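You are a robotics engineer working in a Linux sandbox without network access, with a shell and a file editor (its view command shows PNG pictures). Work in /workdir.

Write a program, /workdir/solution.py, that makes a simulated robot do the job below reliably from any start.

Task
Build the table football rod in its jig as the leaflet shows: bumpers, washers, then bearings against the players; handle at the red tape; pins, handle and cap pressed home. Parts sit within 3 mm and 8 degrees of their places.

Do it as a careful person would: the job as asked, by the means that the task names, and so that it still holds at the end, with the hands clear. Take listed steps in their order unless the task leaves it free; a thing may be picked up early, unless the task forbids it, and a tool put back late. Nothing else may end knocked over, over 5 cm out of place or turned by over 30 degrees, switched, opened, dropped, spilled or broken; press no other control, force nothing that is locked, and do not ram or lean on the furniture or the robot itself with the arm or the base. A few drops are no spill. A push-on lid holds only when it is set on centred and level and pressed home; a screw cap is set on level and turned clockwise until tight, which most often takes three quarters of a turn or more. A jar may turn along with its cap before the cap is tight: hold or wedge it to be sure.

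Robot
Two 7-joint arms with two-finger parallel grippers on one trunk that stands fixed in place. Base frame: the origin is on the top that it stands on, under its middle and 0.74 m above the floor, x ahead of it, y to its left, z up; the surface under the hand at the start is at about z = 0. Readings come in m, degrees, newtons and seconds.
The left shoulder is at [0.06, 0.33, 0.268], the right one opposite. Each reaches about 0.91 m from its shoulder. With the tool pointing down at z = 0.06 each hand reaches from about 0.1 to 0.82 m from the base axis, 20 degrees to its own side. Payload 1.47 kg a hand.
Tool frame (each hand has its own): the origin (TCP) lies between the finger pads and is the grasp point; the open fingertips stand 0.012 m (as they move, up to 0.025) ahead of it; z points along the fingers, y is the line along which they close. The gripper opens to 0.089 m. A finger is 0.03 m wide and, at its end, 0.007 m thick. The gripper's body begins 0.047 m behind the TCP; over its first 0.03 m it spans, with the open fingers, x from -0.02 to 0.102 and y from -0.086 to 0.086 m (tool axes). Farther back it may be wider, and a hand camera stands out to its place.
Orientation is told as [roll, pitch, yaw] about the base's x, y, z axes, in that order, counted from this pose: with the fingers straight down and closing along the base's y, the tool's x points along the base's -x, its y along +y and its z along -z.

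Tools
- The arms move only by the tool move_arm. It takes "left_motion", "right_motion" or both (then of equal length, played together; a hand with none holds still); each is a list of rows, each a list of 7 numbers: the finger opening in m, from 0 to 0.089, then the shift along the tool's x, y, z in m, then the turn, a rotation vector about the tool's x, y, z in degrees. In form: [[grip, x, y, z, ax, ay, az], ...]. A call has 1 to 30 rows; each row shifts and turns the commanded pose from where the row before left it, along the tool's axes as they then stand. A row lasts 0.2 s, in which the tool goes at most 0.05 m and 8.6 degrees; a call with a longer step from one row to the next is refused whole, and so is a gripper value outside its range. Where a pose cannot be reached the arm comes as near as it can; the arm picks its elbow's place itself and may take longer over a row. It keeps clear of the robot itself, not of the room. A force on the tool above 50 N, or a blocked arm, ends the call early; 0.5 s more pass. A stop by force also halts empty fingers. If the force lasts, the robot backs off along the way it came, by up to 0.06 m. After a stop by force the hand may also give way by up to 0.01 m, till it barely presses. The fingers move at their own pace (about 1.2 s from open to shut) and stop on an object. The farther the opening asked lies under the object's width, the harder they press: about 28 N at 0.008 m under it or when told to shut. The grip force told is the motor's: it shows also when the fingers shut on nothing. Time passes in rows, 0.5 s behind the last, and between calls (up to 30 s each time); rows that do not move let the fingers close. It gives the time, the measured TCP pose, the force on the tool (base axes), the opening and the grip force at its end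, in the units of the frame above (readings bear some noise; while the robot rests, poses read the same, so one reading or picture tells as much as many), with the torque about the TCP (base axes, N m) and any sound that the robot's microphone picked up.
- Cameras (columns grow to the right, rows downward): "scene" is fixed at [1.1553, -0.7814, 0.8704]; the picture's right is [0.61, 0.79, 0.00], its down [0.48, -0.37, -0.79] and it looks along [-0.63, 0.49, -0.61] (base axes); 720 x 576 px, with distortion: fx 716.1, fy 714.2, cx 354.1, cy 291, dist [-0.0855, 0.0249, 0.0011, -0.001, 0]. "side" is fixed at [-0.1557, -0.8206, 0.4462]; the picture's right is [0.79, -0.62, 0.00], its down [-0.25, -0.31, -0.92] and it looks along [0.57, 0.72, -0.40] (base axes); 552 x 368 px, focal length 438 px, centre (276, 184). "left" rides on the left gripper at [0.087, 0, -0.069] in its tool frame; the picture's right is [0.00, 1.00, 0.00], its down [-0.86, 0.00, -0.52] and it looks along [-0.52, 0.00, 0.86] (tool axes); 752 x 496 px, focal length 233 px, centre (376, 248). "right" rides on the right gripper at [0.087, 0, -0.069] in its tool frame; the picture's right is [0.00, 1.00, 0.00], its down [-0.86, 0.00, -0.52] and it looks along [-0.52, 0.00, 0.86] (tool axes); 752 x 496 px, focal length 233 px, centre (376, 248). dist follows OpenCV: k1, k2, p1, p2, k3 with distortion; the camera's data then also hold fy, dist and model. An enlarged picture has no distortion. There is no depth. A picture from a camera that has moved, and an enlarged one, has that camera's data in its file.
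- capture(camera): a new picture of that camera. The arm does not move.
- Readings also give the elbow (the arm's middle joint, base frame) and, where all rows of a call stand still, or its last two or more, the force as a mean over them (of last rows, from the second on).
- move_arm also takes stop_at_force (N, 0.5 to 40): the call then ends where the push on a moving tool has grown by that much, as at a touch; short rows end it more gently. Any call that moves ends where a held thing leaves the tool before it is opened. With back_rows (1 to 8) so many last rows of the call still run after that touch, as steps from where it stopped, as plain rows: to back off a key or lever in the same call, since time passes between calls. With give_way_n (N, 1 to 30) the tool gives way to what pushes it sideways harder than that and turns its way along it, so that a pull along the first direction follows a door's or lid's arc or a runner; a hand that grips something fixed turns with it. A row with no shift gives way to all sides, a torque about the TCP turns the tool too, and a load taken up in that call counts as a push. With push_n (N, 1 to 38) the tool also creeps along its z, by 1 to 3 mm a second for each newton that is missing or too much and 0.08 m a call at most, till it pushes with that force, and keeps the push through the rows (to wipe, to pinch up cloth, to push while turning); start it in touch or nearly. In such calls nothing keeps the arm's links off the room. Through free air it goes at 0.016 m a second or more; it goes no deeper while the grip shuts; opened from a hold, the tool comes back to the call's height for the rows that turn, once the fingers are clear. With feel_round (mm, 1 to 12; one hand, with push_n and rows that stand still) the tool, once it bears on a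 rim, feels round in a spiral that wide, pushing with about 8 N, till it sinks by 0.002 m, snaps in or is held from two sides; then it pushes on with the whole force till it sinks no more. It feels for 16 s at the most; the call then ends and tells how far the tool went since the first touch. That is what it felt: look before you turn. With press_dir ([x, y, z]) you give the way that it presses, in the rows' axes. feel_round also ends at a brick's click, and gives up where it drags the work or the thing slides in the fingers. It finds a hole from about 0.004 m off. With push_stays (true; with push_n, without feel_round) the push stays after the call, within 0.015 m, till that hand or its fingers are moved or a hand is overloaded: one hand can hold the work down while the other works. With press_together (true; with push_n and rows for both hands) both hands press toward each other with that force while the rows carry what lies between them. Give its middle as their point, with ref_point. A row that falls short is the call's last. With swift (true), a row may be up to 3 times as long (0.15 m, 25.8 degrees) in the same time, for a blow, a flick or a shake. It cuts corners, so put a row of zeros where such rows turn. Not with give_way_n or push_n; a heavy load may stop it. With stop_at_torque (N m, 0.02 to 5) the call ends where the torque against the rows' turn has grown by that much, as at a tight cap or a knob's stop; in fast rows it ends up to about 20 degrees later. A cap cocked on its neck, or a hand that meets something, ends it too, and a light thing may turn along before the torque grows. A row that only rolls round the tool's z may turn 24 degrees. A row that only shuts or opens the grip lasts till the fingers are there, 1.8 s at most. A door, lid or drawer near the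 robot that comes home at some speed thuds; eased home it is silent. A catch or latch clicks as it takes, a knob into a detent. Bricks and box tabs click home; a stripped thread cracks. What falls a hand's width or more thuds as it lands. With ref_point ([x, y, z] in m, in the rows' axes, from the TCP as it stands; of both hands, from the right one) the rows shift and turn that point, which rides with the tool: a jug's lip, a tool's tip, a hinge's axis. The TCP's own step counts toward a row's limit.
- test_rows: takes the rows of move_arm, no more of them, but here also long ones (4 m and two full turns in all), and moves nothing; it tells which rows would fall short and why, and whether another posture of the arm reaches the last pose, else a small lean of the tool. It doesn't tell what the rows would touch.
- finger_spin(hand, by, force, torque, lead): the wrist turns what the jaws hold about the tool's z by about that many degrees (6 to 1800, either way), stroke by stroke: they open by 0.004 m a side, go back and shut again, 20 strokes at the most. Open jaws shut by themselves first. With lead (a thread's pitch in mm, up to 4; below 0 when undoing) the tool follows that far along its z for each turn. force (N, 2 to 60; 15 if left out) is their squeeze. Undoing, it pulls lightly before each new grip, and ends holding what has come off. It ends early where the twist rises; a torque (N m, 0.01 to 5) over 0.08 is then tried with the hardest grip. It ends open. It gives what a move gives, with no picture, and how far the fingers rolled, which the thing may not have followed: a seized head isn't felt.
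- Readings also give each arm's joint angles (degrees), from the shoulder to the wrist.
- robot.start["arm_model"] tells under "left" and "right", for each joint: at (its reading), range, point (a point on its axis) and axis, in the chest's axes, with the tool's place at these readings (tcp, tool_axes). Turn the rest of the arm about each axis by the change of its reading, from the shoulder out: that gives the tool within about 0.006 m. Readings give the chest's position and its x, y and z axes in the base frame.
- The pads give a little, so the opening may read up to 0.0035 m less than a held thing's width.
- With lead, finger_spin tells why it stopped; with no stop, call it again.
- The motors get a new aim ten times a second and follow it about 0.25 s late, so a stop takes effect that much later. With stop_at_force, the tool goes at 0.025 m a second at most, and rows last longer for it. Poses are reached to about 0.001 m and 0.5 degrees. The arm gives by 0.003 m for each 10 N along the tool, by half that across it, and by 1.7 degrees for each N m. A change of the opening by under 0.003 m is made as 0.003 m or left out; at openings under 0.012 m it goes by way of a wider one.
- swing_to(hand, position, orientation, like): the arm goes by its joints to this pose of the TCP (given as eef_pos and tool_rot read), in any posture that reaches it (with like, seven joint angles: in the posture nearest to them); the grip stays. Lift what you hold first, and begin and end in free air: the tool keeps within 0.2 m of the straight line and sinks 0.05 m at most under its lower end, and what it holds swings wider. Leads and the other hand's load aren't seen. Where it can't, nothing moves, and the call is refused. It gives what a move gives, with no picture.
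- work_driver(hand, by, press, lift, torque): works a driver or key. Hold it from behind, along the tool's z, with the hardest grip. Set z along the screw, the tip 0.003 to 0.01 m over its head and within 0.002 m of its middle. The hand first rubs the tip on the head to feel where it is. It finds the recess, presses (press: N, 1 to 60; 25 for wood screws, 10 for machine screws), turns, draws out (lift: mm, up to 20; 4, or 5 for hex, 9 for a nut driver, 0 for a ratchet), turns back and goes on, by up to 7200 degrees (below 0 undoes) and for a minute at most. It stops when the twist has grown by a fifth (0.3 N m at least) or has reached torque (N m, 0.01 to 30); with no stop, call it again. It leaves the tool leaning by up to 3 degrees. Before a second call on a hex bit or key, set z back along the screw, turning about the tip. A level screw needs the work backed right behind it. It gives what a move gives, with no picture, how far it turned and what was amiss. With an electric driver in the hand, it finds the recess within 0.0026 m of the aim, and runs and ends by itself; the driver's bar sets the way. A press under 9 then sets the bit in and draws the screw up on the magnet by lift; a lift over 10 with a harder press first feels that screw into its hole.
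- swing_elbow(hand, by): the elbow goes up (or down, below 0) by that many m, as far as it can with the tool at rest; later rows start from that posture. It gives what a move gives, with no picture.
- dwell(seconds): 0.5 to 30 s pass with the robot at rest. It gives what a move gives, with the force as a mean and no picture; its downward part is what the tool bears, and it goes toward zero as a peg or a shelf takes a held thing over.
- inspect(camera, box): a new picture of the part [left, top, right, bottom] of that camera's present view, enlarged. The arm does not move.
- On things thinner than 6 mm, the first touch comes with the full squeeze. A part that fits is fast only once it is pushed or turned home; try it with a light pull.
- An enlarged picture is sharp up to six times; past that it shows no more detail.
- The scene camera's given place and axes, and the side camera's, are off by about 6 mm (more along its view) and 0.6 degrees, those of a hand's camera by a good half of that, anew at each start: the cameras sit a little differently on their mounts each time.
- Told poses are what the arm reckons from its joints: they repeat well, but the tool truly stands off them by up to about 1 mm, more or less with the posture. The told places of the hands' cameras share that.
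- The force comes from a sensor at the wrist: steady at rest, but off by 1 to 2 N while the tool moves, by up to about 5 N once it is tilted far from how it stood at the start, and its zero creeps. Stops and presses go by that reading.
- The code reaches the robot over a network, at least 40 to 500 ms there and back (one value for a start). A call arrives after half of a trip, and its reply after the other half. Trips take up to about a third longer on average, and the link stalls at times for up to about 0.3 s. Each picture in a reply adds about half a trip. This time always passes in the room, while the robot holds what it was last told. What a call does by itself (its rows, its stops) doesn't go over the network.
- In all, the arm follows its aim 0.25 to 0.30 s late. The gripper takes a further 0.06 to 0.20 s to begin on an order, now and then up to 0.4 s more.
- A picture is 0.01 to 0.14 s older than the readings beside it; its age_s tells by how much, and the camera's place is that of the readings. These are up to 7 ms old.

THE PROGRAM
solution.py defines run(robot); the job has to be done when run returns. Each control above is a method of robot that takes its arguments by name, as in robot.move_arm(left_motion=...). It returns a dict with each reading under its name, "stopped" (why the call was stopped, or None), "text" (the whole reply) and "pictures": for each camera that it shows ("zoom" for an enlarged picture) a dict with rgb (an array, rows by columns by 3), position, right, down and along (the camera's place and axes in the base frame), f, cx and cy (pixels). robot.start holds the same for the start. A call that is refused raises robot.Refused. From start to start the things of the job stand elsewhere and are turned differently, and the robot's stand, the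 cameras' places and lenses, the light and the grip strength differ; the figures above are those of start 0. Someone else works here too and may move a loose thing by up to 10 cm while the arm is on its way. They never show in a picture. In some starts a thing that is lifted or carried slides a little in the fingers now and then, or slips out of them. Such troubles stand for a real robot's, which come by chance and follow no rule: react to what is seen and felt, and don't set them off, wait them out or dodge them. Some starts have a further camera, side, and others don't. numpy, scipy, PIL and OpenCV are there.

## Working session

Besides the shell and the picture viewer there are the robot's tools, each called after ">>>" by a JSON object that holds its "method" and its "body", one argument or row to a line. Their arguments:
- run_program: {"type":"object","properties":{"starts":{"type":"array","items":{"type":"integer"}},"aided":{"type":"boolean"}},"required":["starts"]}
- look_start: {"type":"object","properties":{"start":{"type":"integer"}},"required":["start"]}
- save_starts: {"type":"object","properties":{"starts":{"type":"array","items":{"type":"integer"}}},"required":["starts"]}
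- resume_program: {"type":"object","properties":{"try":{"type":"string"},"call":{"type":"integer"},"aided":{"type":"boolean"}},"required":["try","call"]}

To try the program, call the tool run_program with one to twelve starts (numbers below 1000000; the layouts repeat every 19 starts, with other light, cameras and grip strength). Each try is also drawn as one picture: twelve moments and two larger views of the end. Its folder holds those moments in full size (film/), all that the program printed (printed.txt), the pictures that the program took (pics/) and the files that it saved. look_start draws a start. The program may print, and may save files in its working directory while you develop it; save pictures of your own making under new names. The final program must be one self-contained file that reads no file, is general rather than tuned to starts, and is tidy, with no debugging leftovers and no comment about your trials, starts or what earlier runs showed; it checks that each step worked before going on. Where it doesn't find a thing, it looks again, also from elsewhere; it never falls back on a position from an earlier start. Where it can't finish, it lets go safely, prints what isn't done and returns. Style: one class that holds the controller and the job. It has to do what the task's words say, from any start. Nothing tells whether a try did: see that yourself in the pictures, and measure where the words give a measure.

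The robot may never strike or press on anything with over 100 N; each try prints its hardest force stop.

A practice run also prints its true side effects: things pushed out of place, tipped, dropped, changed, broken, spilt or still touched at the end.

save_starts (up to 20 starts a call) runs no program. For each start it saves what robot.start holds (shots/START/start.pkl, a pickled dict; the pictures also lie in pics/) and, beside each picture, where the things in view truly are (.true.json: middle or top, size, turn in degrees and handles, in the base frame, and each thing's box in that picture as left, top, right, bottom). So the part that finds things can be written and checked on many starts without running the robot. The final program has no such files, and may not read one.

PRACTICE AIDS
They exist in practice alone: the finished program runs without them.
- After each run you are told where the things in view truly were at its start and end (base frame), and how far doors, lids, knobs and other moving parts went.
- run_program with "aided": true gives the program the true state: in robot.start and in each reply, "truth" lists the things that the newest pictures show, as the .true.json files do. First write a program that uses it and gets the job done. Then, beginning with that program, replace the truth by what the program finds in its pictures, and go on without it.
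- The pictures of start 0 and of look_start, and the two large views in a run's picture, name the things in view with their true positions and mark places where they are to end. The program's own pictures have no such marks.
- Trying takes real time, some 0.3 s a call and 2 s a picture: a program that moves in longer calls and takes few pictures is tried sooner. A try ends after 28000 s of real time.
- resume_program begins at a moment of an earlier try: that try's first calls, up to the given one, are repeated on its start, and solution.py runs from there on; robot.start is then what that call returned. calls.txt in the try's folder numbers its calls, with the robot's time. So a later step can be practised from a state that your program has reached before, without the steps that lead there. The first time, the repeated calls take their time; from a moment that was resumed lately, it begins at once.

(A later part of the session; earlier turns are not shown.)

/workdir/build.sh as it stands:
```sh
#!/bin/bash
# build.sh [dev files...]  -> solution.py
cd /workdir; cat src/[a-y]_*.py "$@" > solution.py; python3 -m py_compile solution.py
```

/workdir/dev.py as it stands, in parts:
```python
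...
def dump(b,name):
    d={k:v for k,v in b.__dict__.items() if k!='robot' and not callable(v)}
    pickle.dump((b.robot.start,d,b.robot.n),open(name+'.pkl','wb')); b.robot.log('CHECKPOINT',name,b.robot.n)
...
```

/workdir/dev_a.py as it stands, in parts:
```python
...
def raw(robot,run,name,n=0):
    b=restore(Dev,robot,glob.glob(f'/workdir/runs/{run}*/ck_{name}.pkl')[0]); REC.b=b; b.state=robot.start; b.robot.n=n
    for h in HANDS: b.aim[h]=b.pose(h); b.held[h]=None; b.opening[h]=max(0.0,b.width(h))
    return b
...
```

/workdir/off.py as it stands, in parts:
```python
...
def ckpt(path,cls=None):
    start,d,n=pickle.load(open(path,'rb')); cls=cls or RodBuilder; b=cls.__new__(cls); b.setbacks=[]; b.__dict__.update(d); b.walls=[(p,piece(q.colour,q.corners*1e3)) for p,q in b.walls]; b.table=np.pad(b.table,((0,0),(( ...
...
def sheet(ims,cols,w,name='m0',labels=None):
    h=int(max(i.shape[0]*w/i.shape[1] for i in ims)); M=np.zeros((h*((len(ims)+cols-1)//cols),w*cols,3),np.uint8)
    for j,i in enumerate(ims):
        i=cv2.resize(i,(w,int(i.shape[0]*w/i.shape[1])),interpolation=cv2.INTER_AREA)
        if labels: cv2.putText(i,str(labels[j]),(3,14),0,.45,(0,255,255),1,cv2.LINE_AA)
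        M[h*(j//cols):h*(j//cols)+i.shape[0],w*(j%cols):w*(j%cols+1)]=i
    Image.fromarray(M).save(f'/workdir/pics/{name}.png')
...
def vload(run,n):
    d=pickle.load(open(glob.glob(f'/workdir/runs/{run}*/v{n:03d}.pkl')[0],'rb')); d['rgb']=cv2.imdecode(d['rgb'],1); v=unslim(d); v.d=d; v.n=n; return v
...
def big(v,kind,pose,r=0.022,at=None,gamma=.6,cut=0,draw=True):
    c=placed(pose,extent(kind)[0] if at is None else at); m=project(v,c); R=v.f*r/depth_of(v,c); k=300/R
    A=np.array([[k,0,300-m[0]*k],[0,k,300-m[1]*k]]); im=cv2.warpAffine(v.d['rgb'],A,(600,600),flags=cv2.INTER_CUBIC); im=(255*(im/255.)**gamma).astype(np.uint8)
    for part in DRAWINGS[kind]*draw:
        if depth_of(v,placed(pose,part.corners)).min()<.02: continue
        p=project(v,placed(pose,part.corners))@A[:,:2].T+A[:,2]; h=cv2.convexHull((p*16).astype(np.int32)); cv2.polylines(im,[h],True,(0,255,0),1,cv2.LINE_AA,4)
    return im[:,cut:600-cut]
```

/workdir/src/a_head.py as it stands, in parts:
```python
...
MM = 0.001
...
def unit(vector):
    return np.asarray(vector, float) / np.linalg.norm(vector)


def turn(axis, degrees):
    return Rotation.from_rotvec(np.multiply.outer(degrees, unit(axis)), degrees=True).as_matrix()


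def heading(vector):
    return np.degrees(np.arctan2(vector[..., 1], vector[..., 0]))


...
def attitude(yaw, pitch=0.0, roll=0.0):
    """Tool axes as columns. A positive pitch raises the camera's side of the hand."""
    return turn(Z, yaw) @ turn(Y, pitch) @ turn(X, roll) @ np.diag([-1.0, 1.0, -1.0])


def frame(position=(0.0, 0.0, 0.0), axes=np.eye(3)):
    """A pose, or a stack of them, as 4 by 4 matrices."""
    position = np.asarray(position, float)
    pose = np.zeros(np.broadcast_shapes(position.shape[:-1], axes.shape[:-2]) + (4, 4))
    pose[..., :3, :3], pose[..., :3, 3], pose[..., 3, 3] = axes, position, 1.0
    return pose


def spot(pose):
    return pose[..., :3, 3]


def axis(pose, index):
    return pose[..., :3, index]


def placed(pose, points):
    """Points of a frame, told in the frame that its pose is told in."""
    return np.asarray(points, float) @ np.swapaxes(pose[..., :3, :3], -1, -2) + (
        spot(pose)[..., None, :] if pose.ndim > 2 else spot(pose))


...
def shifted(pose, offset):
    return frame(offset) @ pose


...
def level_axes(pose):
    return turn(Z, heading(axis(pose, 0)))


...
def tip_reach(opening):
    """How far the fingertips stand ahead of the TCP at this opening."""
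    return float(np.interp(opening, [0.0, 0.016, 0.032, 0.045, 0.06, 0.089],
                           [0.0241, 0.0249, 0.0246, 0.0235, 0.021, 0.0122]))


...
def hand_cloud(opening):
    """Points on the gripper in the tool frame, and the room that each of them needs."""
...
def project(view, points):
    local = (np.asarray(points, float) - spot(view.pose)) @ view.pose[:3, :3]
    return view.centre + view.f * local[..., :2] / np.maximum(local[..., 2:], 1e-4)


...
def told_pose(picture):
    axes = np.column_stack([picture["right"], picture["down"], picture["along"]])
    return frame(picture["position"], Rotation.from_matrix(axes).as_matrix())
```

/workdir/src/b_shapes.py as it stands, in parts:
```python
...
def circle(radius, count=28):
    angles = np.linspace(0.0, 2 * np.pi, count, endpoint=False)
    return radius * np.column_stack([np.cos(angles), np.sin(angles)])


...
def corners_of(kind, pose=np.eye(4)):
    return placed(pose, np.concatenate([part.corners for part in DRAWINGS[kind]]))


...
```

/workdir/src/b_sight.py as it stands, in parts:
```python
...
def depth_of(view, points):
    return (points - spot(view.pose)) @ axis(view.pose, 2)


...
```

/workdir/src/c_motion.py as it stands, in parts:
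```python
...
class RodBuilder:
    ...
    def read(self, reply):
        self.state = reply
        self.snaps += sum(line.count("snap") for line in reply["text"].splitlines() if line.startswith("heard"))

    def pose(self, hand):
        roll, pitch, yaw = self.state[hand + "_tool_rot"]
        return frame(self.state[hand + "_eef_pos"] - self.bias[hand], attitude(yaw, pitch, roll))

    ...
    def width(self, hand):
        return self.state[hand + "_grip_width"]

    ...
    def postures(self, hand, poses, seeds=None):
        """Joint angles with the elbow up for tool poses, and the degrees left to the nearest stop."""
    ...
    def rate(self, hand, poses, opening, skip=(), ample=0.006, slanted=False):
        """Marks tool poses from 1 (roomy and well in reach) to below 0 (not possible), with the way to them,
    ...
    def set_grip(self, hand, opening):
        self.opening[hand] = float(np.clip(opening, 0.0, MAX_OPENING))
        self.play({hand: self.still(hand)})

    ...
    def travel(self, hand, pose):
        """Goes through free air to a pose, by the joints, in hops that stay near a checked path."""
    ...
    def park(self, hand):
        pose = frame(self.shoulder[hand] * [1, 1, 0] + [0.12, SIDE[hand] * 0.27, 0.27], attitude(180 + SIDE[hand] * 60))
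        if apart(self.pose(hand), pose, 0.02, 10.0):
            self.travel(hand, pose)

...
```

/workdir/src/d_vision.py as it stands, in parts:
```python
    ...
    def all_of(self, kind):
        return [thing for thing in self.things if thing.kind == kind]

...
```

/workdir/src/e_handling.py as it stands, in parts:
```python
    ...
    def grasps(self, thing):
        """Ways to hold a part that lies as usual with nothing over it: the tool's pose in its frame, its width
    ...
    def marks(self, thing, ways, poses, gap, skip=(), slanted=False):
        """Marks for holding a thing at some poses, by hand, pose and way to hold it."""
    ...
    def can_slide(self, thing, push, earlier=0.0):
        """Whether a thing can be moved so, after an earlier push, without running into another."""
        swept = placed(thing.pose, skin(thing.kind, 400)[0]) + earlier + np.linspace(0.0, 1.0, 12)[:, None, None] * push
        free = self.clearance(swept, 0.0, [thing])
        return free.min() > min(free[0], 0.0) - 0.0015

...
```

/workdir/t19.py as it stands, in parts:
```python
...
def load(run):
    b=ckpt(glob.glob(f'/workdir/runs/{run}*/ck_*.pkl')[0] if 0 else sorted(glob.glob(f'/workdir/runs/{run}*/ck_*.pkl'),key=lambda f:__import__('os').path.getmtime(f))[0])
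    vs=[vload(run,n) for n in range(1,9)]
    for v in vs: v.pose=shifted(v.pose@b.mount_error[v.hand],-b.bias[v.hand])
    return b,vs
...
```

```bash
cd /workdir && grep -v "swing<\|inspect\|travel<\|   pic\|CHECKP" runs/082_start313/log.txt | sed 's/play<move_all<//; s/, .press_dir.: \[[^]]*\]//; s/the commanded pose.*//' | cut -c1-200 | head -60; echo; grep "SHOVE\|PLAN pin\|STEP\|FOUND" runs/081_start313/log.txt | cut -c1-100 | head -40
```

```text
  SHOVE pin 3 right [ 5. 51.  0.] 0.11
134 267s play<set_grip<shove<shove<free  R p[382.6, -78.6, 155.2] r[-0.1, -23.1, -120.0] F[-0.5, 0.4, -0.8] w0.0/23   
137 271s move<settle<shove  R p[384.0, -91.8, 71.0] r[-12.2, -0.1, -82.4] F[-0.2, 0.5, 0.2] w0.0/23   
138 273s move<shove<shove {'stop_at_force': 4.0} R p[383.6, -92.2, 40.3] r[-12.2, -0.1, -82.4] F[-0.3, 0.6, 0.1] w0.0/23   
139 274s move<shift<shove {'stop_at_force': 2.5} R p[383.5, -92.0, 36.9] r[-12.2, -0.1, -82.4] F[-0.2, 0.8, 0.3] w0.0/23  STOP stopped in row 6 (right hand): the force on the tool changed by as much a
140 276s move<shift<shove {'stop_at_force': 12.0, 'push_n': 4.0} R p[385.1, -85.4, 35.7] r[-12.5, -0.4, -82.4] F[-0.6, -1.0, 1.2] w0.0/22  STOP stopped in row 5 (right hand): the force on the tool cha
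141 277s move<shift<shove  R p[385.2, -85.3, 85.4] r[-12.4, -0.3, -82.5] F[-0.4, 0.8, -0.2] w0.0/23   
142 278s play<set_grip<shove<shove<free  R p[385.4, -85.2, 85.4] r[-12.4, -0.3, -82.5] F[-0.5, 0.6, -0.2] w40.0/0   
  ROUND pin 3 [378. -85.   0.] 0.08 v33-36 True m0.54 [377.9 -83.3   6.4] h97 x-8 z82
  FOUND pin 3 [378. -85.   6.] -> [378. -83.   6.] 
  PLAN pin 3 right via [487. 412.   6.] -0.01 w12 dem0.66  tilt8
  ROUND pin 3 [378. -83.   0.] 0.08 v37-40 True m0.49 [377.8 -83.4   6.4] h97 x-8 z82
  FOUND pin 3 [378. -83.   6.] -> [378. -83.   6.] 
  SHOVE pin 3 right [ 6. 51.  0.] 0.23
178 370s play<set_grip<shove<shove<free  R p[377.9, -75.5, 155.4] r[-0.2, -22.8, -89.9] F[-0.7, -0.7, -0.8] w0.0/23   
181 375s move<settle<shove  R p[382.6, -90.3, 71.5] r[12.0, 0.0, 96.9] F[-0.4, 0.0, 0.0] w0.0/22   
182 377s move<shove<shove {'stop_at_force': 4.0} R p[383.1, -89.8, 40.6] r[11.9, 0.0, 96.9] F[-0.4, 0.4, 0.2] w0.0/22   
183 379s move<shift<shove {'stop_at_force': 2.5} R p[383.0, -90.0, 35.7] r[11.9, 0.0, 96.9] F[-0.8, 0.5, 0.3] w0.0/23  STOP stopped in row 7 (right hand): the force on the tool changed by as much as w
184 380s move<shift<shove {'stop_at_force': 12.0, 'push_n': 4.0} R p[384.9, -85.9, 35.6] r[12.0, 0.0, 96.9] F[-0.1, -0.2, 0.8] w0.0/23  STOP stopped in row 4 (right hand): the force on the tool change
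185 382s move<shift<shove  R p[385.4, -85.4, 86.2] r[11.8, -0.1, 96.9] F[-0.3, 0.6, 0.1] w0.0/23   
186 383s play<set_grip<shove<shove<free  R p[385.2, -85.5, 85.8] r[11.9, 0.0, 96.9] F[-0.3, 0.3, -0.1] w40.0/0   
  ROUND pin 3 [378. -83.   0.] 0.08 v41-44 True m0.50 [377.4 -82.    6.4] h97 x-8 z82
  FOUND pin 3 [378. -83.   6.] -> [377. -82.   6.] 
  PLAN pin 3 right via [446. -60.   6.] -0.02 w8 dem0.61  tilt8
  ROUND pin 3 [377. -82.   0.] 0.08 v45-48 True m0.47 [377.2 -82.1   6.4] h96 x-8 z82
  FOUND pin 3 [377. -82.   6.] -> [377. -82.   6.] 
  SHOVE pin 3 left [ 7. 51.  0.] 0.17
228 484s play<set_grip<shove<shove<free  L p[369.1, -78.0, 154.9] r[0.1, -23.2, -30.2] F[0.0, 0.3, 0.1] w0.0/22   
231 489s move<settle<shove  L p[382.0, -88.5, 70.0] r[12.0, 0.0, 95.6] F[0.1, 0.0, 0.6] w0.0/22   
232 491s move<shove<shove {'stop_at_force': 4.0} L p[382.0, -88.1, 39.3] r[12.0, 0.0, 95.6] F[0.3, -0.1, 0.5] w0.0/22   
233 493s move<shift<shove {'stop_at_force': 2.5} L p[381.9, -88.2, 35.5] r[12.0, 0.0, 95.6] F[0.2, -0.1, 0.9] w0.0/22  STOP stopped in row 6 (left hand): the force on the tool changed by as much as wa
234 494s move<shift<shove {'stop_at_force': 12.0, 'push_n': 4.0} L p[384.8, -84.1, 35.1] r[11.7, 0.9, 95.1] F[-0.7, 0.0, 0.9] w0.0/22  STOP stopped in row 6 (left hand): the force on the tool changed 
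235 495s move<shift<shove  L p[384.0, -83.4, 84.4] r[11.7, 0.8, 95.2] F[0.0, 0.2, 0.1] w0.0/22   
236 497s play<set_grip<shove<shove<free  L p[384.2, -83.8, 84.7] r[11.7, 0.9, 95.2] F[0.0, 0.3, 0.3] w40.0/0   
  ROUND pin 3 [377. -82.   0.] 0.08 v49-52 True m0.52 [377.1 -79.5   6.4] h95 x-8 z82
  FOUND pin 3 [377. -82.   6.] -> [377. -79.   6.] 
  PLAN pin 3 right via [446. -60.   6.] -0.01 w8 dem0.56  tilt8
  ROUND pin 3 [377. -79.   0.] 0.08 v53-56 True m0.49 [377.1 -79.4   6.4] h95 x-8 z82
  FOUND pin 3 [377. -79.   6.] -> [377. -79.   6.] 
  PLAN pin 3 right via [446. -60.   6.] -0.00 w8 dem0.61  tilt8

  PLAN pin 3 right via [446. -60.   6.] -0.01 w8 dem0.61  tilt8
  FOUND pin 3 [378. -85.   6.] -> [379. -85.   6.] 
  SHOVE pin 3 right [ 4. 16.  0.] 0.16
  FOUND pin 3 [379. -85.   6.] -> [379. -85.   7.] 
  PLAN pin 3 right via [446. -60.   6.] -0.02 w8 dem0.59  tilt8
  FOUND pin 3 [379. -85.   7.] -> [378. -85.   6.] 
  SHOVE pin 3 right [ 5. 51.  0.] 0.11
  FOUND pin 3 [378. -85.   6.] -> [378. -85.   6.] 
  PLAN pin 3 right via [446. -60.   6.] -0.02 w8 dem0.59  tilt8
  FOUND pin 3 [378. -85.   6.] -> [378. -85.   6.] 
  SHOVE pin 3 right [10. 16.  0.] 0.10
  FOUND pin 3 [378. -85.   6.] -> [378. -85.   6.] 
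  PLAN pin 3 right via [446. -60.   6.] -0.02 w8 dem0.59  tilt8
  FOUND pin 3 [378. -85.   6.] -> [378. -85.   6.] 
  SHOVE pin 3 right [ 4. 16.  0.] 0.05
  FOUND pin 3 [378. -85.   6.] -> [384. -73.   6.] 
  PLAN pin 3 right via [446. -60.   6.] -0.00 w8 dem0.61  tilt8
  FOUND pin 3 [384. -73.   6.] -> [384. -73.   6.] 
  SHOVE pin 3 right [10. 16.  0.] 0.52
  FOUND pin 3 [384. -73.   6.] -> [389. -71.   7.] 
  PLAN pin 3 right via [446. -60.   6.] 0.22 w12 dem0.48  tilt8
  FOUND pin 3 [389. -71.   7.] -> [389. -71.   7.] 
  SHOVE pin 3 right [ 7. 32.  0.] 1.00
  FOUND pin 3 [389. -71.   7.] -> [389. -71.   7.] 
  PLAN pin 3 right via [446. -60.   6.] 0.19 w12 dem0.48  tilt8
  FOUND pin 3 [389. -71.   7.] -> [389. -71.   6.] 
  SHOVE pin 3 right [ 8. 31.  0.] 1.00
  FOUND pin 3 [389. -71.   6.] -> [392. -70.   7.] 
  PLAN pin 3 right via [446. -60.   6.] 0.34 w12 dem0.41  tilt8
  FOUND pin 3 [392. -70.   7.] -> [392. -70.   6.] 
  SHOVE pin 3 left [ 9. 17.  0.] 1.00
  FOUND pin 3 [392. -70.   6.] -> [398. -67.   6.] 
  PLAN pin 3 left via [466. 400.   6.] 0.84 w12 dem0.29  tilt8
STEP room for the players True snaps 0
STEP player 1 True snaps 0
STEP player 2 True snaps 0
STEP player 3 True snaps 0
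  SHOVE dish 1 left [-3. 12.  0.] 1.00
  FOUND dish 1 [339. 426.   0.] -> [335. 439.   0.] 
STEP room at the ends True snaps 0
```

```bash
cd /workdir && cat > t45.py <<'E'
exec(open('off.py').read())
b=ckpt('runs/081_start313/ck_room_for_the_players.pkl'); th=[t for t in b.all_of('pin') if t.name=='pin 3'][0]
print((spot(th.pose)*1e3).round(1), [( t.name,(spot(t.pose)*1e3).round().tolist(),round(heading(axis(t.pose,0)))) for t in b.things if np.linalg.norm(spot(t.pose)-spot(th.pose))<.15])
ways=b.grasps(th); m=b.marks(th,ways,[th.pose],0.005).max((0,1)); i=np.argsort(-m)[:6]
for k in i:
    t=th.pose@ways[k].pose; print(m[k].round(3),ways[k].width,(spot(t)*1e3).round(1),axis(t,2).round(2),axis(t,0).round(2))
v=vload('081_start313',29); v2=vload('081_start313',31)
sheet([big(v,'pin',th.pose,r=.07,draw=False),big(v2,'pin',th.pose,r=.07,draw=False)],2,450)
E
python3 t45.py; sed -n 97,158p src/a_head.py; for r in runs/0*start{275,237,218,104,294}; do echo $r $(grep -c SHOVE $r/log.txt 2>/dev/null); done
```

```text
[378.2 -85.1   6.5] [('jig 1', [309.0, -70.0, 0.0], 0), ('leaflet 1', [510.0, -50.0, 0.0], -1), ('chest 1', [433.0, 26.0, 0.0], -30), ('pin block 1', [409.0, -144.0, 0.0], 0), ('pin 3', [378.0, -85.0, 6.0], 96)]
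-0.009 0.008400000000000001 [375.6 -86.2  34.3] [-0.25 -0.11 -0.96] [-0.88 -0.39  0.28]
-0.014 0.012 [374.2 -82.7  30.8] [ 0.22 -0.47 -0.85] [-0.09  0.86 -0.5 ]
-0.021 0.008400000000000001 [384.8 -82.1  31.4] [-0.25 -0.11 -0.96] [-0.88 -0.39  0.28]
-0.029 0.012 [378.2 -75.7  29.7] [-0.12 -0.71 -0.7 ] [-0.29 -0.65  0.71]
-0.03 0.008400000000000001 [376.3 -86.2  34.3] [ 0.38  0.22 -0.9 ] [-0.78 -0.45 -0.44]
-0.032 0.008400000000000001 [394.1 -78.   28.5] [-0.25 -0.11 -0.96] [-0.88 -0.39  0.28]
def tip_reach(opening):
    """How far the fingertips stand ahead of the TCP at this opening."""
    return float(np.interp(opening, [0.0, 0.016, 0.032, 0.045, 0.06, 0.089],
                           [0.0241, 0.0249, 0.0246, 0.0235, 0.021, 0.0122]))


def lattice(low, high, spacing):
    """Points on the faces of a box."""
    counts = np.ceil(np.abs(np.subtract(high, low)) / spacing).astype(int) + 1
    lines = [np.linspace(*line) for line in zip(low, high, counts)]
    points = np.stack(np.meshgrid(*lines), -1).reshape(-1, 3)
    return points[(np.isclose(points, low) | np.isclose(points, high)).any(1)]


def hand_cloud(opening):
    """Points on the gripper in the tool frame, and the room that each of them needs."""
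    half, tip = opening / 2 / MM, tip_reach(opening) / MM
    finger = [((-15, half, tip - 4), (15, half + 7, tip), (4, 4, 4), 0),
              ((-15, half, tip - 34), (15, half + 7, tip - 10), (4, 8, 8), 0),
              ((-9, half + 7, tip - 42), (9, half + 13.5, tip - 8), (5, 9, 9), 0),
              ((-14, half + 4, tip - 58), (14, half + 22, tip - 42), 14, 2),
              ((-16, 10, -47), (16, 52 + half * 0.6, tip - 58), 20, 3),
              ((-22, 10, -77), (30, 66 + half * 0.45, -47), 26, 4),
              ((30, 12, -100), (102, 46, -50), 25, 4),
              ((-43, 12, -150), (43, 45, -64), 29, 4)]
    points = [lattice(low, high, spacing) for low, high, spacing, _ in finger]
    room = np.concatenate([np.full(len(part), row[3]) for part, row in zip(points, finger)])
    points = np.concatenate(points)
    return np.concatenate([points, points * [1, -1, 1]]) * MM, np.tile(room, 2) * MM


def lowest_tip(pose, opening):
    """The height of the lowest corner of the fingertips."""
    corners = [(x * FINGER_EDGE, y * (opening / 2 + 0.007), tip_reach(opening)) for x in (-1, 1) for y in (-1, 1)]
    return placed(pose, corners)[:, 2].min()


def project(view, points):
    local = (np.asarray(points, float) - spot(view.pose)) @ view.pose[:3, :3]
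    return view.centre + view.f * local[..., :2] / np.maximum(local[..., 2:], 1e-4)


def sight(view, pixels):
    flat = (np.asarray(pixels, float) - view.centre) / view.f
    return np.concatenate([flat, np.ones_like(flat[..., :1])], -1) @ view.pose[:3, :3].T


def on_plane(view, pixels, origin, normal=Z):
    """Where the lines of sight meet a plane."""
    rays, eye = sight(view, pixels), spot(view.pose)
    return eye + rays * (((origin - eye) @ normal) / (rays @ normal))[..., None]


def twist(values):
    """The pose that a shift and a rotation vector stand for."""
    return frame(values[:3], Rotation.from_rotvec(values[3:]).as_matrix())


def told_pose(picture):
    axes = np.column_stack([picture["right"], picture["down"], picture["along"]])
    return frame(picture["position"], Rotation.from_matrix(axes).as_matrix())

runs/057_start275 21
runs/058_start275 2
runs/054_start237 1
runs/053_start218 0
runs/0*start104
runs/0*start294
```

View /workdir/pics/m0.png

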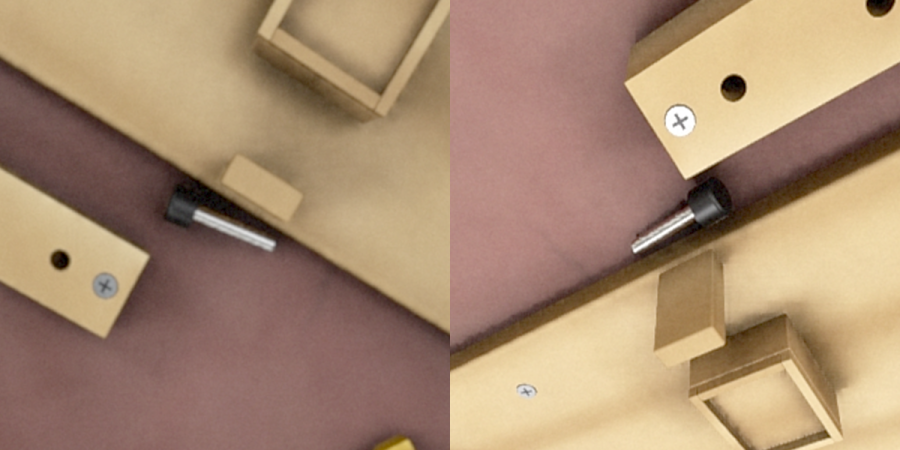

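```bash
cd /workdir && for r in 058_start275 081_start313; do echo $r; grep -A14 "SHOVE pin" runs/$r/log.txt | grep "SHOVE\|shove" | grep -v "swing<\|inspect\|travel<\|set_grip\|settle" | sed 's/play<move_all<//; s/, .press_dir.: \[[^]]*\]//; s/STOP stopped in/STOP/; s/(.*//; s/w0.0.2.//' | cut -c1-150 | grep -v "stop_at_force.: 4.0\|shove  [RL] p"; done; grep "FOUND pin\|PLAN pin" runs/058_start275/log.txt | head -4
```

```text
058_start275
  SHOVE pin 3 right [ 4. 16.  0.] 0.20
75 145s move<shift<shove {'stop_at_force': 2.5} R p[377.8, -93.8, 36.6] r[-0.1, 0.0, -111.0] F[-0.2, 0.2, 0.2] w0.0/18  STOP row 7 
76 147s move<shift<shove {'push_n': 4.0} R p[387.7, -76.6, 35.9] r[-0.1, 0.0, -111.0] F[-0.6, -1.1, 3.4] w0.0/18   
  SHOVE pin 3 right [ 9. 17.  0.] 0.39
96 189s move<shift<shove {'stop_at_force': 2.5} R p[391.4, -72.7, 35.0] r[-6.1, -10.4, -139.8] F[0.0, -0.2, -0.2] w0.0/16  STOP row 7 
97 192s move<shift<shove {'push_n': 4.0} R p[412.2, -53.9, 30.3] r[-6.1, -10.4, -139.7] F[-0.2, 0.3, -0.6] w0.0/18   
081_start313
  SHOVE pin 3 right [ 4. 16.  0.] 0.16
  SHOVE pin 3 right [ 5. 51.  0.] 0.11
139 274s move<shift<shove {'stop_at_force': 2.5} R p[383.3, -91.8, 36.6] r[-12.0, 0.0, -82.3] F[-0.1, 0.6, 0.1]   STOP row 5 
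140 278s move<shift<shove {'push_n': 4.0} R p[385.2, -85.0, 35.5] r[-13.8, -2.1, -82.0] F[-0.7, -0.8, 1.4]   STOP row 14 
  SHOVE pin 3 right [10. 16.  0.] 0.10
  SHOVE pin 3 right [ 4. 16.  0.] 0.05
230 483s move<shift<shove {'stop_at_force': 2.5} R p[376.8, -93.8, 36.4] r[-0.1, 0.1, -112.0] F[-0.7, -0.4, -0.2]   STOP row 7 
231 485s move<shift<shove {'push_n': 4.0} R p[387.1, -77.2, 36.0] r[0.0, 0.1, -112.0] F[-1.0, -2.0, 3.0]    
  SHOVE pin 3 right [10. 16.  0.] 0.52
278 578s move<shift<shove {'stop_at_force': 2.5} R p[390.7, -68.9, 35.8] r[10.5, 5.9, 67.3] F[-0.6, 0.6, -0.5]   STOP row 6 
279 581s move<shift<shove {'push_n': 4.0} R p[413.3, -50.9, 29.1] r[10.5, 6.0, 67.3] F[-0.5, 0.6, -0.5]    
  SHOVE pin 3 right [ 7. 32.  0.] 1.00
322 668s move<shift<shove {'stop_at_force': 2.5} R p[396.3, -65.8, 35.8] r[0.0, -12.1, -170.9] F[-0.3, 0.5, -0.1]   STOP row 9 
323 672s move<shift<shove {'push_n': 4.0} R p[415.4, -32.7, 26.9] r[0.1, -12.0, -171.0] F[-1.3, -2.7, 5.2]    
  SHOVE pin 3 right [ 8. 31.  0.] 1.00
373 768s move<shift<shove {'stop_at_force': 2.5} R p[392.3, -64.0, 36.9] r[12.2, -0.1, 98.2] F[-0.1, 0.6, -0.7]   STOP row 7 
374 771s move<shift<shove {'push_n': 4.0} R p[411.8, -31.4, 24.8] r[12.3, 0.0, 98.1] F[-3.2, -3.2, 6.4]    
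  SHOVE pin 3 left [ 9. 17.  0.] 1.00
423 872s move<shift<shove {'stop_at_force': 2.5} L p[392.6, -66.0, 35.5] r[-0.1, 0.0, 10.0] F[0.0, -0.1, 1.3]   STOP row 8 
424 874s move<shift<shove {'push_n': 4.0} L p[414.1, -46.6, 29.7] r[-0.1, 0.0, 10.1] F[0.0, 0.0, 0.3]    
  PLAN pin 3 right via [467. 407.   6.] -0.00 w8 dem0.62
  FOUND pin 3 [380. -85.   6.] -> [380. -85.   6.] 
  FOUND pin 3 [380. -85.   6.] -> [383. -74.   6.] 
  PLAN pin 3 left via [465. 400.   6.] -0.00 w12 dem0.40
```

```bash
cd /workdir && cat > dev_t.py <<'E'
def run(robot):
    b=raw(robot,'081_start313','round32',133); b.park('left'); out=[]
    for cam in ('scene',):
        P=b.robot.start['pictures'][cam]; eye=np.array(P['position']); at=np.array([0.33,-0.12,0.2])
        x=unit(eye-at); y=unit(np.cross(-Z,x))
        for ax,w in (([x,y,np.cross(x,y)],0.0),([x,y,np.cross(x,y)],0.02),([y,-x,np.cross(x,y)],0.0)):
            for s in (1,-1):
                A=np.array(ax).T*[s,s,1]
                if b.postures('right',frame(at,A)[None])[1][0]>3: break
            b.set_grip('right',w); b.travel('right',frame(at,A)); t=b.pose('right')
            v=SimpleNamespace(f=P['f'],centre=np.array([P['cx'],P['cy']]),pose=told_pose(P)); m=project(v,placed(t,-Z*.015))
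            pic=robot.inspect(camera=cam,box=[int(m[0]-60),int(m[1]-48),int(m[0]+60),int(m[1]+48)])['pictures']['zoom']
            out.append((dict(pic),t,b.width('right')))
    pickle.dump(out,open('hand.pkl','wb'))
E
./build.sh dev.py dev_a.py dev_t.py
```

```text
(no output)
```

>>> {"method": "resume_program", "body": {
  "try": "081_start313",
  "call": 133
}}

```text
start 313: the program ran to its end; ended at 253 s after 13 calls; force stops 0; side effects: none; picture: runs/083_start313/film.png
truly, at the start (base frame, m): football player middle [0.463, 0.2, 0.013], turned -94.0 degrees; player chest middle [0.438, 0.132, 0.007], turned -47.0 degrees; football player middle [0.396, 0.267, 0.013], turned -85.0 degrees; player chest middle [0.238, 0.167, 0.007], turned 88.0 degrees; football player middle [0.371, 0.34, 0.013], turned -88.0 degrees; player chest middle [0.433, 0.026, 0.007], turned 60.0 degrees; player rod middle [0.188, -0.07, 0.022], turned 90.0 degrees; rod bumper middle [0.405, -0.27, 0.019], turned 90.0 degrees; rod bumper middle [0.473, -0.27, 0.019], turned 90.0 degrees; rod washer middle [0.405, -0.318, 0.021], turned 90.0 degrees; rod washer middle [0.473, -0.318, 0.021], turned 90.0 degrees; rod bearing middle [0.405, -0.366, 0.025], turned -126.0 degrees; rod bearing middle [0.473, -0.366, 0.025], turned -126.0 degrees; end cap middle [0.473, -0.439, 0.017], turned -90.0 degrees; push pin middle [0.378, -0.072, 0.004], turned 98.0 degrees; push pin middle [0.368, -0.312, 0.008], turned 156.0 degrees
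truly, at the end (base frame, m): football player middle [0.463, 0.2, 0.013], turned -94.0 degrees; player chest middle [0.438, 0.132, 0.007], turned -47.0 degrees; football player middle [0.396, 0.267, 0.013], turned -85.0 degrees; player chest middle [0.238, 0.167, 0.007], turned 88.0 degrees; football player middle [0.371, 0.34, 0.013], turned -88.0 degrees; player chest middle [0.433, 0.026, 0.007], turned 60.0 degrees; player rod middle [0.188, -0.07, 0.022], turned 90.0 degrees; rod bumper middle [0.405, -0.27, 0.019], turned 90.0 degrees; rod bumper middle [0.473, -0.27, 0.019], turned 90.0 degrees; rod washer middle [0.405, -0.318, 0.021], turned 90.0 degrees; rod washer middle [0.473, -0.318, 0.021], turned 90.0 degrees; rod bearing middle [0.405, -0.366, 0.025], turned -126.0 degrees; rod bearing middle [0.473, -0.366, 0.025], turned -126.0 degrees; end cap middle [0.473, -0.439, 0.017], turned -90.0 degrees; push pin middle [0.378, -0.072, 0.004], turned 98.0 degrees; push pin middle [0.368, -0.312, 0.008], turned 156.0 degrees
```

```bash
cd /workdir && cat > t46.py <<'E'
exec(open('off.py').read())
ims=[]
for pic,t,w in pickle.load(open('runs/083_start313/hand.pkl','rb')):
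    v=SimpleNamespace(f=pic['f'],centre=np.array([pic['cx'],pic['cy']]),pose=told_pose(pic))
    im=(255*(pic['rgb']/255.)**.5).astype(np.uint8).copy()
    c,room=hand_cloud(w); c=c[c[:,2]>-0.048]
    print(im.shape, v.f/depth_of(v,spot(t))/1e3,'px/mm')
    im2=im.copy()
    for q in project(v,placed(t,c)): cv2.circle(im2,tuple(np.round(q).astype(int)),1,(0,255,0),-1)
    ims+=[im,im2]
sheet([ims[0],ims[1],ims[4],ims[5]],2,620)
E
python3 t46.py
```

```text
(579, 720, 3) 3.9478022606903687 px/mm
(579, 720, 3) 3.9479306261183646 px/mm
(579, 720, 3) 3.9478145508603206 px/mm
```

View /workdir/pics/m0.png

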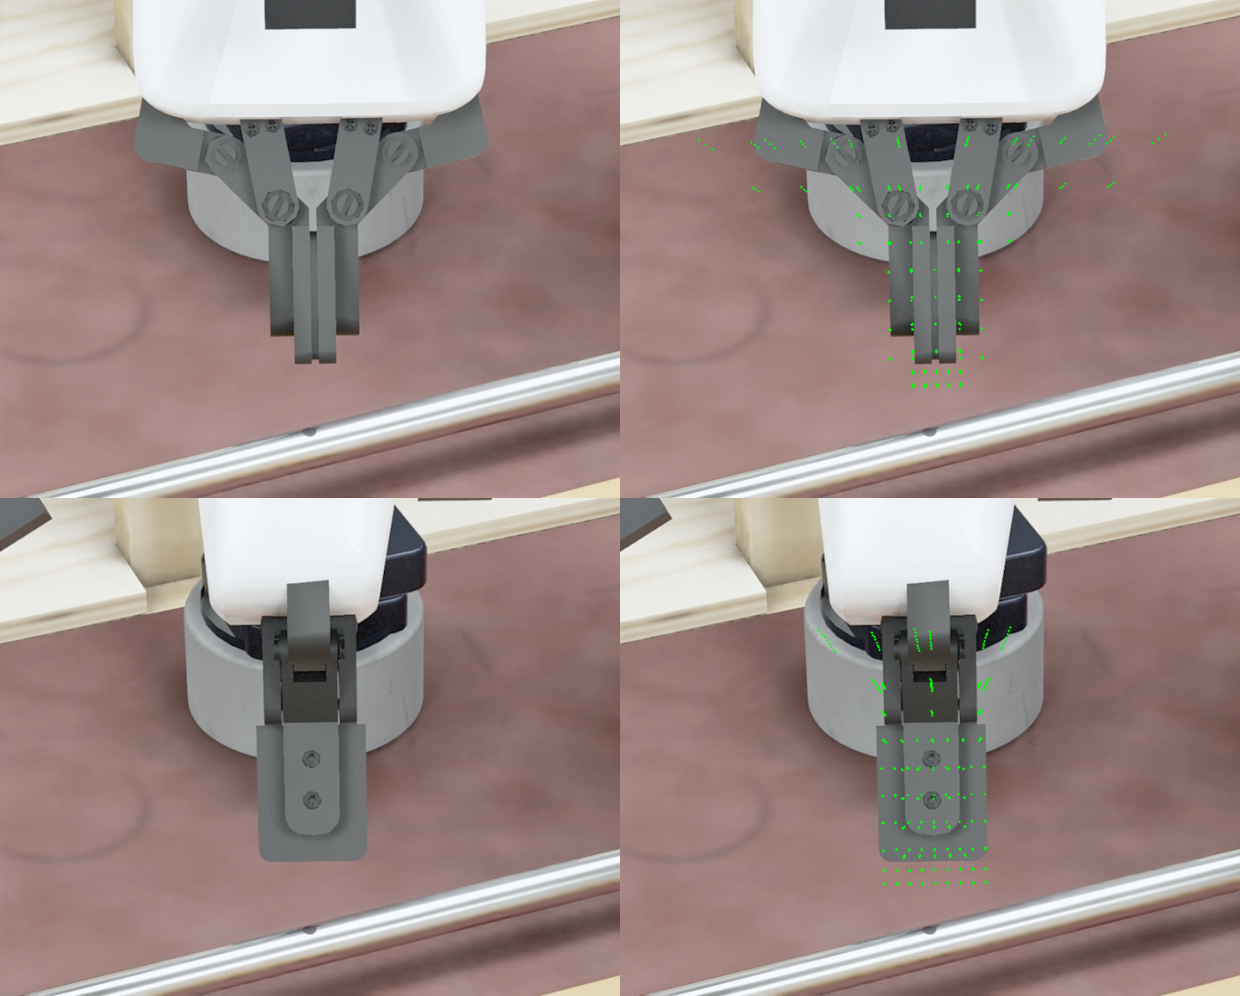

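```bash
cd /workdir && grep -m1 -A9 "SHOVE pin" runs/081_start313/log.txt | grep -v "swing<\|inspect" | sed 's/play<move_all<//' | cut -c1-190; grep -A9 "SHOVE pin 3 right .10. 16.  0.. 0.10" runs/081_start313/log.txt | grep  "stop_at" | sed 's/play<move_all<//' | cut -c1-190;  grep CHECKPOINT runs/081_start313/log.txt | head -3; grep -A12 "SHOVE" runs/054_start237/log.txt | grep "SHOVE\|push_n\|FOUND" | cut -c1-60,150-260; python3 - <<'E'
exec(open('off.py').read())
b=ckpt('runs/081_start313/ck_room_for_the_players.pkl'); print(b.bias, spot(b.all_of('jig')[0].pose), spot(b.all_of('pin block')[0].pose))
E
```

```text
  SHOVE pin 3 right [ 4. 16.  0.] 0.16
84 161s play<travel<park<shove<shove  L p[180.7, 599.9, 269.2] r[-0.1, 0.0, -119.9] F[-0.2, -0.1, 0.1] w88.8/0   
85 163s play<set_grip<shove<shove<free  R p[179.5, -600.0, 270.7] r[0.0, 0.1, 119.9] F[0.0, 0.3, -0.6] w0.0/21   
89 168s play<travel<shove<shove<free  R p[379.4, -87.3, 87.4] r[0.0, 0.1, -111.9] F[-0.3, -0.2, -0.4] w0.0/21   
182 375s move<shove<shove {'stop_at_force': 4.0} R p[382.0, -86.3, 59.8] r[0.2, -0.2, -142.5] F[1.6, -3.0, -1.1] w0.0/23  STOP stopped in row 5 (right hand): the force on the tool changed by
CHECKPOINT ck_room_for_the_players 63
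CHECKPOINT ck_round24 80
CHECKPOINT ck_round28 116
  SHOVE dish 1 left 0.0 [-3. 12.  0.] 0.96
{'left': array([-0.    ,  0.0002, -0.0003]), 'right': array([ 0.    , -0.0002,  0.0008])} [ 0.3093 -0.0697  0.    ] [ 0.4086 -0.1444  0.    ]
```

```bash
cd /workdir && grep -m1 -A14 "SHOVE pin" runs/081_start313/log.txt | tail -7 | sed 's/play<move_all<//' | cut -c1-190;  grep -A14 "SHOVE pin 3 right .10. 16.  0.. 0.10" runs/081_start313/log.txt | grep  "settle\|stop_at" | sed 's/play<move_all<//' | cut -c1-150; grep "PLAN pin\|FOUND pin" runs/054_start237/log.txt | head -8; grep "PLAN pin\|FOUND pin" runs/053_start218/log.txt | head -8; grep "DETECT pin" runs/05[34]_start2{37,18}/log.txt
```

```text
88 168s swing<travel<shove<shove<free  R p[379.3, -86.6, 87.2] r[0.0, -0.1, -111.9] F[-0.4, -0.4, -0.5] w0.0/21 q[32, 1, 6, 142, 0, 37, -31]  
89 168s play<travel<shove<shove<free  R p[379.4, -87.3, 87.4] r[0.0, 0.1, -111.9] F[-0.3, -0.2, -0.4] w0.0/21   
90 169s move<settle<shove  R p[379.6, -87.6, 73.0] r[0.0, 0.1, -112.0] F[-0.3, 0.0, -0.5] w0.0/21   
91 170s move<shift<settle  R p[379.6, -87.5, 73.2] r[0.0, 0.1, -111.9] F[-0.5, -0.3, -0.5] w0.0/22   
92 171s move<shift<settle  R p[380.0, -86.5, 71.8] r[0.0, 0.1, -111.9] F[-0.2, -0.4, -0.4] w0.0/22   
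93 172s move<shift<settle  R p[378.8, -87.1, 72.0] r[0.0, 0.1, -111.9] F[-0.2, -0.1, -0.6] w0.0/22   
94 172s move<shift<settle  R p[379.9, -87.3, 73.4] r[0.0, 0.1, -112.0] F[0.1, -0.1, -0.8] w0.0/21   
181 373s move<settle<shove  R p[380.1, -85.3, 72.9] r[0.1, -0.2, -142.5] F[-0.5, -0.4, -0.7] w0.0/23   
182 375s move<shove<shove {'stop_at_force': 4.0} R p[382.0, -86.3, 59.8] r[0.2, -0.2, -142.5] F[1.6, -3.0, -1.1] w0.0/23  STOP stopped in row 5 (right
  FOUND pin 3 [380. -86.   6.] -> [380. -86.   6.] 
runs/054_start237/log.txt:  DETECT pin block [([126, -732, 0], 0, 0.36)]
runs/054_start237/log.txt:  DETECT pin [([557, -319, 6], -138, 0.74), ([356, -306, 6], -26, 0.67), ([380, -86, 6], 96, 0.57)]
runs/054_start237/log.txt:  DETECT pin [([380, -86, 6], 98, 0.53)]
runs/053_start218/log.txt:  DETECT pin block [([409, -150, 0], 1, 0.4)]
runs/053_start218/log.txt:  DETECT pin [([556, -319, 6], -139, 0.73), ([379, -87, 6], 98, 0.64)]
runs/053_start218/log.txt:  DETECT pin [([264, 149, 6], -177, 0.29)]
runs/053_start218/log.txt:  DETECT pin [([178, 250, 6], 93, 0.52)]
runs/053_start218/log.txt:  DETECT pin [([264, 149, 6], 174, 0.31), ([52, -19, 6], 99, 0.29)]
runs/053_start218/log.txt:  DETECT pin [([361, 322, 6], 107, 0.31), ([264, 149, 6], 172, 0.3)]
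runs/053_start218/log.txt:  DETECT pin []
```

```bash
cd /workdir && cat > t47.py <<'E'
exec(open('off.py').read())
b=ckpt('runs/081_start313/ck_round24.pkl'); th=[t for t in b.all_of('pin') if t.name=='pin 3'][0]
print((spot(th.pose)*1e3).round(1))
along,across,_=level_axes(th.pose).T; radius=.006; start=spot(th.pose); top=corners_of('pin',th.pose)[:,2].max()
for push in ((15,0),(15,-3),(15,-6),(30,0),(30,-6)):
    push=(along*push[0]+across*push[1])*MM; slack=across*(push@across); middle=np.append(start[:2],top-radius)-slack/2
    P=[];T=[]
    for lean,yaw,pitch,y in product((0,-6,6,-12,12),range(0,360,15),(0,-25,25,40),(0,-.004,.004)):
        L=turn(along,lean); A=L@attitude(heading(along)+yaw,pitch)
        for x in ((0,-.007,.007,-.011,.011) if not pitch else (.015*np.sign(A[2,0]),)):
            P.append((lean,yaw,pitch,x,y)); T.append(frame(middle+L@Z*radius,A)@frame([x,y,-tip_reach(0.)]))
    T=np.array(T); t0=time.time()
    m=np.max([np.min([b.rate(h,shifted(T,o),0.,[th]) for o in np.linspace(0,push+slack,7)],0) for h in ('right',)],0)
    i=np.argsort(-m)[:5]; print((push*1e3).round(),b.can_slide(th,push),len(T),round(time.time()-t0),[(round(m[k],2),*np.round(P[k],3).tolist()) for k in i])
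E
python3 t47.py
```

```text
[378.8 -85.    6.4]
[-2. 15.  0.] True 2880 58 [(np.float64(0.36), 12.0, 345.0, -25.0, -0.015, -0.004), (np.float64(0.36), 12.0, 165.0, 25.0, 0.015, 0.004), (np.float64(0.35), 12.0, 165.0, 0.0, 0.011, 0.004), (np.float64(0.35), 12.0, 345.0, 0.0, -0.011, -0.004), (np.float64(0.31), 12.0, 0.0, -25.0, -0.015, -0.004)]
[ 1. 15.  0.] True 2880 58 [(np.float64(0.43), 12.0, 180.0, 40.0, 0.015, 0.004), (np.float64(0.41), 12.0, 180.0, 25.0, 0.015, 0.004), (np.float64(0.41), 12.0, 0.0, -25.0, -0.015, -0.004), (np.float64(0.33), 12.0, 345.0, -25.0, -0.015, -0.004), (np.float64(0.33), 12.0, 165.0, 25.0, 0.015, 0.004)]
[ 4. 16.  0.] True 2880 61 [(np.float64(0.39), 12.0, 180.0, 40.0, 0.015, 0.004), (np.float64(0.3), 12.0, 345.0, -25.0, -0.015, -0.004), (np.float64(0.3), 12.0, 165.0, 25.0, 0.015, 0.004), (np.float64(0.28), 12.0, 165.0, 0.0, 0.011, 0.004), (np.float64(0.28), 12.0, 345.0, 0.0, -0.011, -0.004)]
[-4. 30.  0.] True 2880 59 [(np.float64(0.36), 12.0, 345.0, -25.0, -0.015, -0.004), (np.float64(0.36), 12.0, 165.0, 25.0, 0.015, 0.004), (np.float64(0.33), 12.0, 165.0, 0.0, 0.011, 0.004), (np.float64(0.33), 12.0, 345.0, 0.0, -0.011, -0.004), (np.float64(0.27), 12.0, 180.0, 40.0, 0.015, 0.004)]
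[ 2. 31.  0.] True 2880 58 [(np.float64(0.39), 12.0, 180.0, 40.0, 0.015, 0.004), (np.float64(0.3), 12.0, 345.0, -25.0, -0.015, -0.004), (np.float64(0.3), 12.0, 165.0, 25.0, 0.015, 0.004), (np.float64(0.28), 12.0, 165.0, 0.0, 0.011, 0.004), (np.float64(0.28), 12.0, 345.0, 0.0, -0.011, -0.004)]
```

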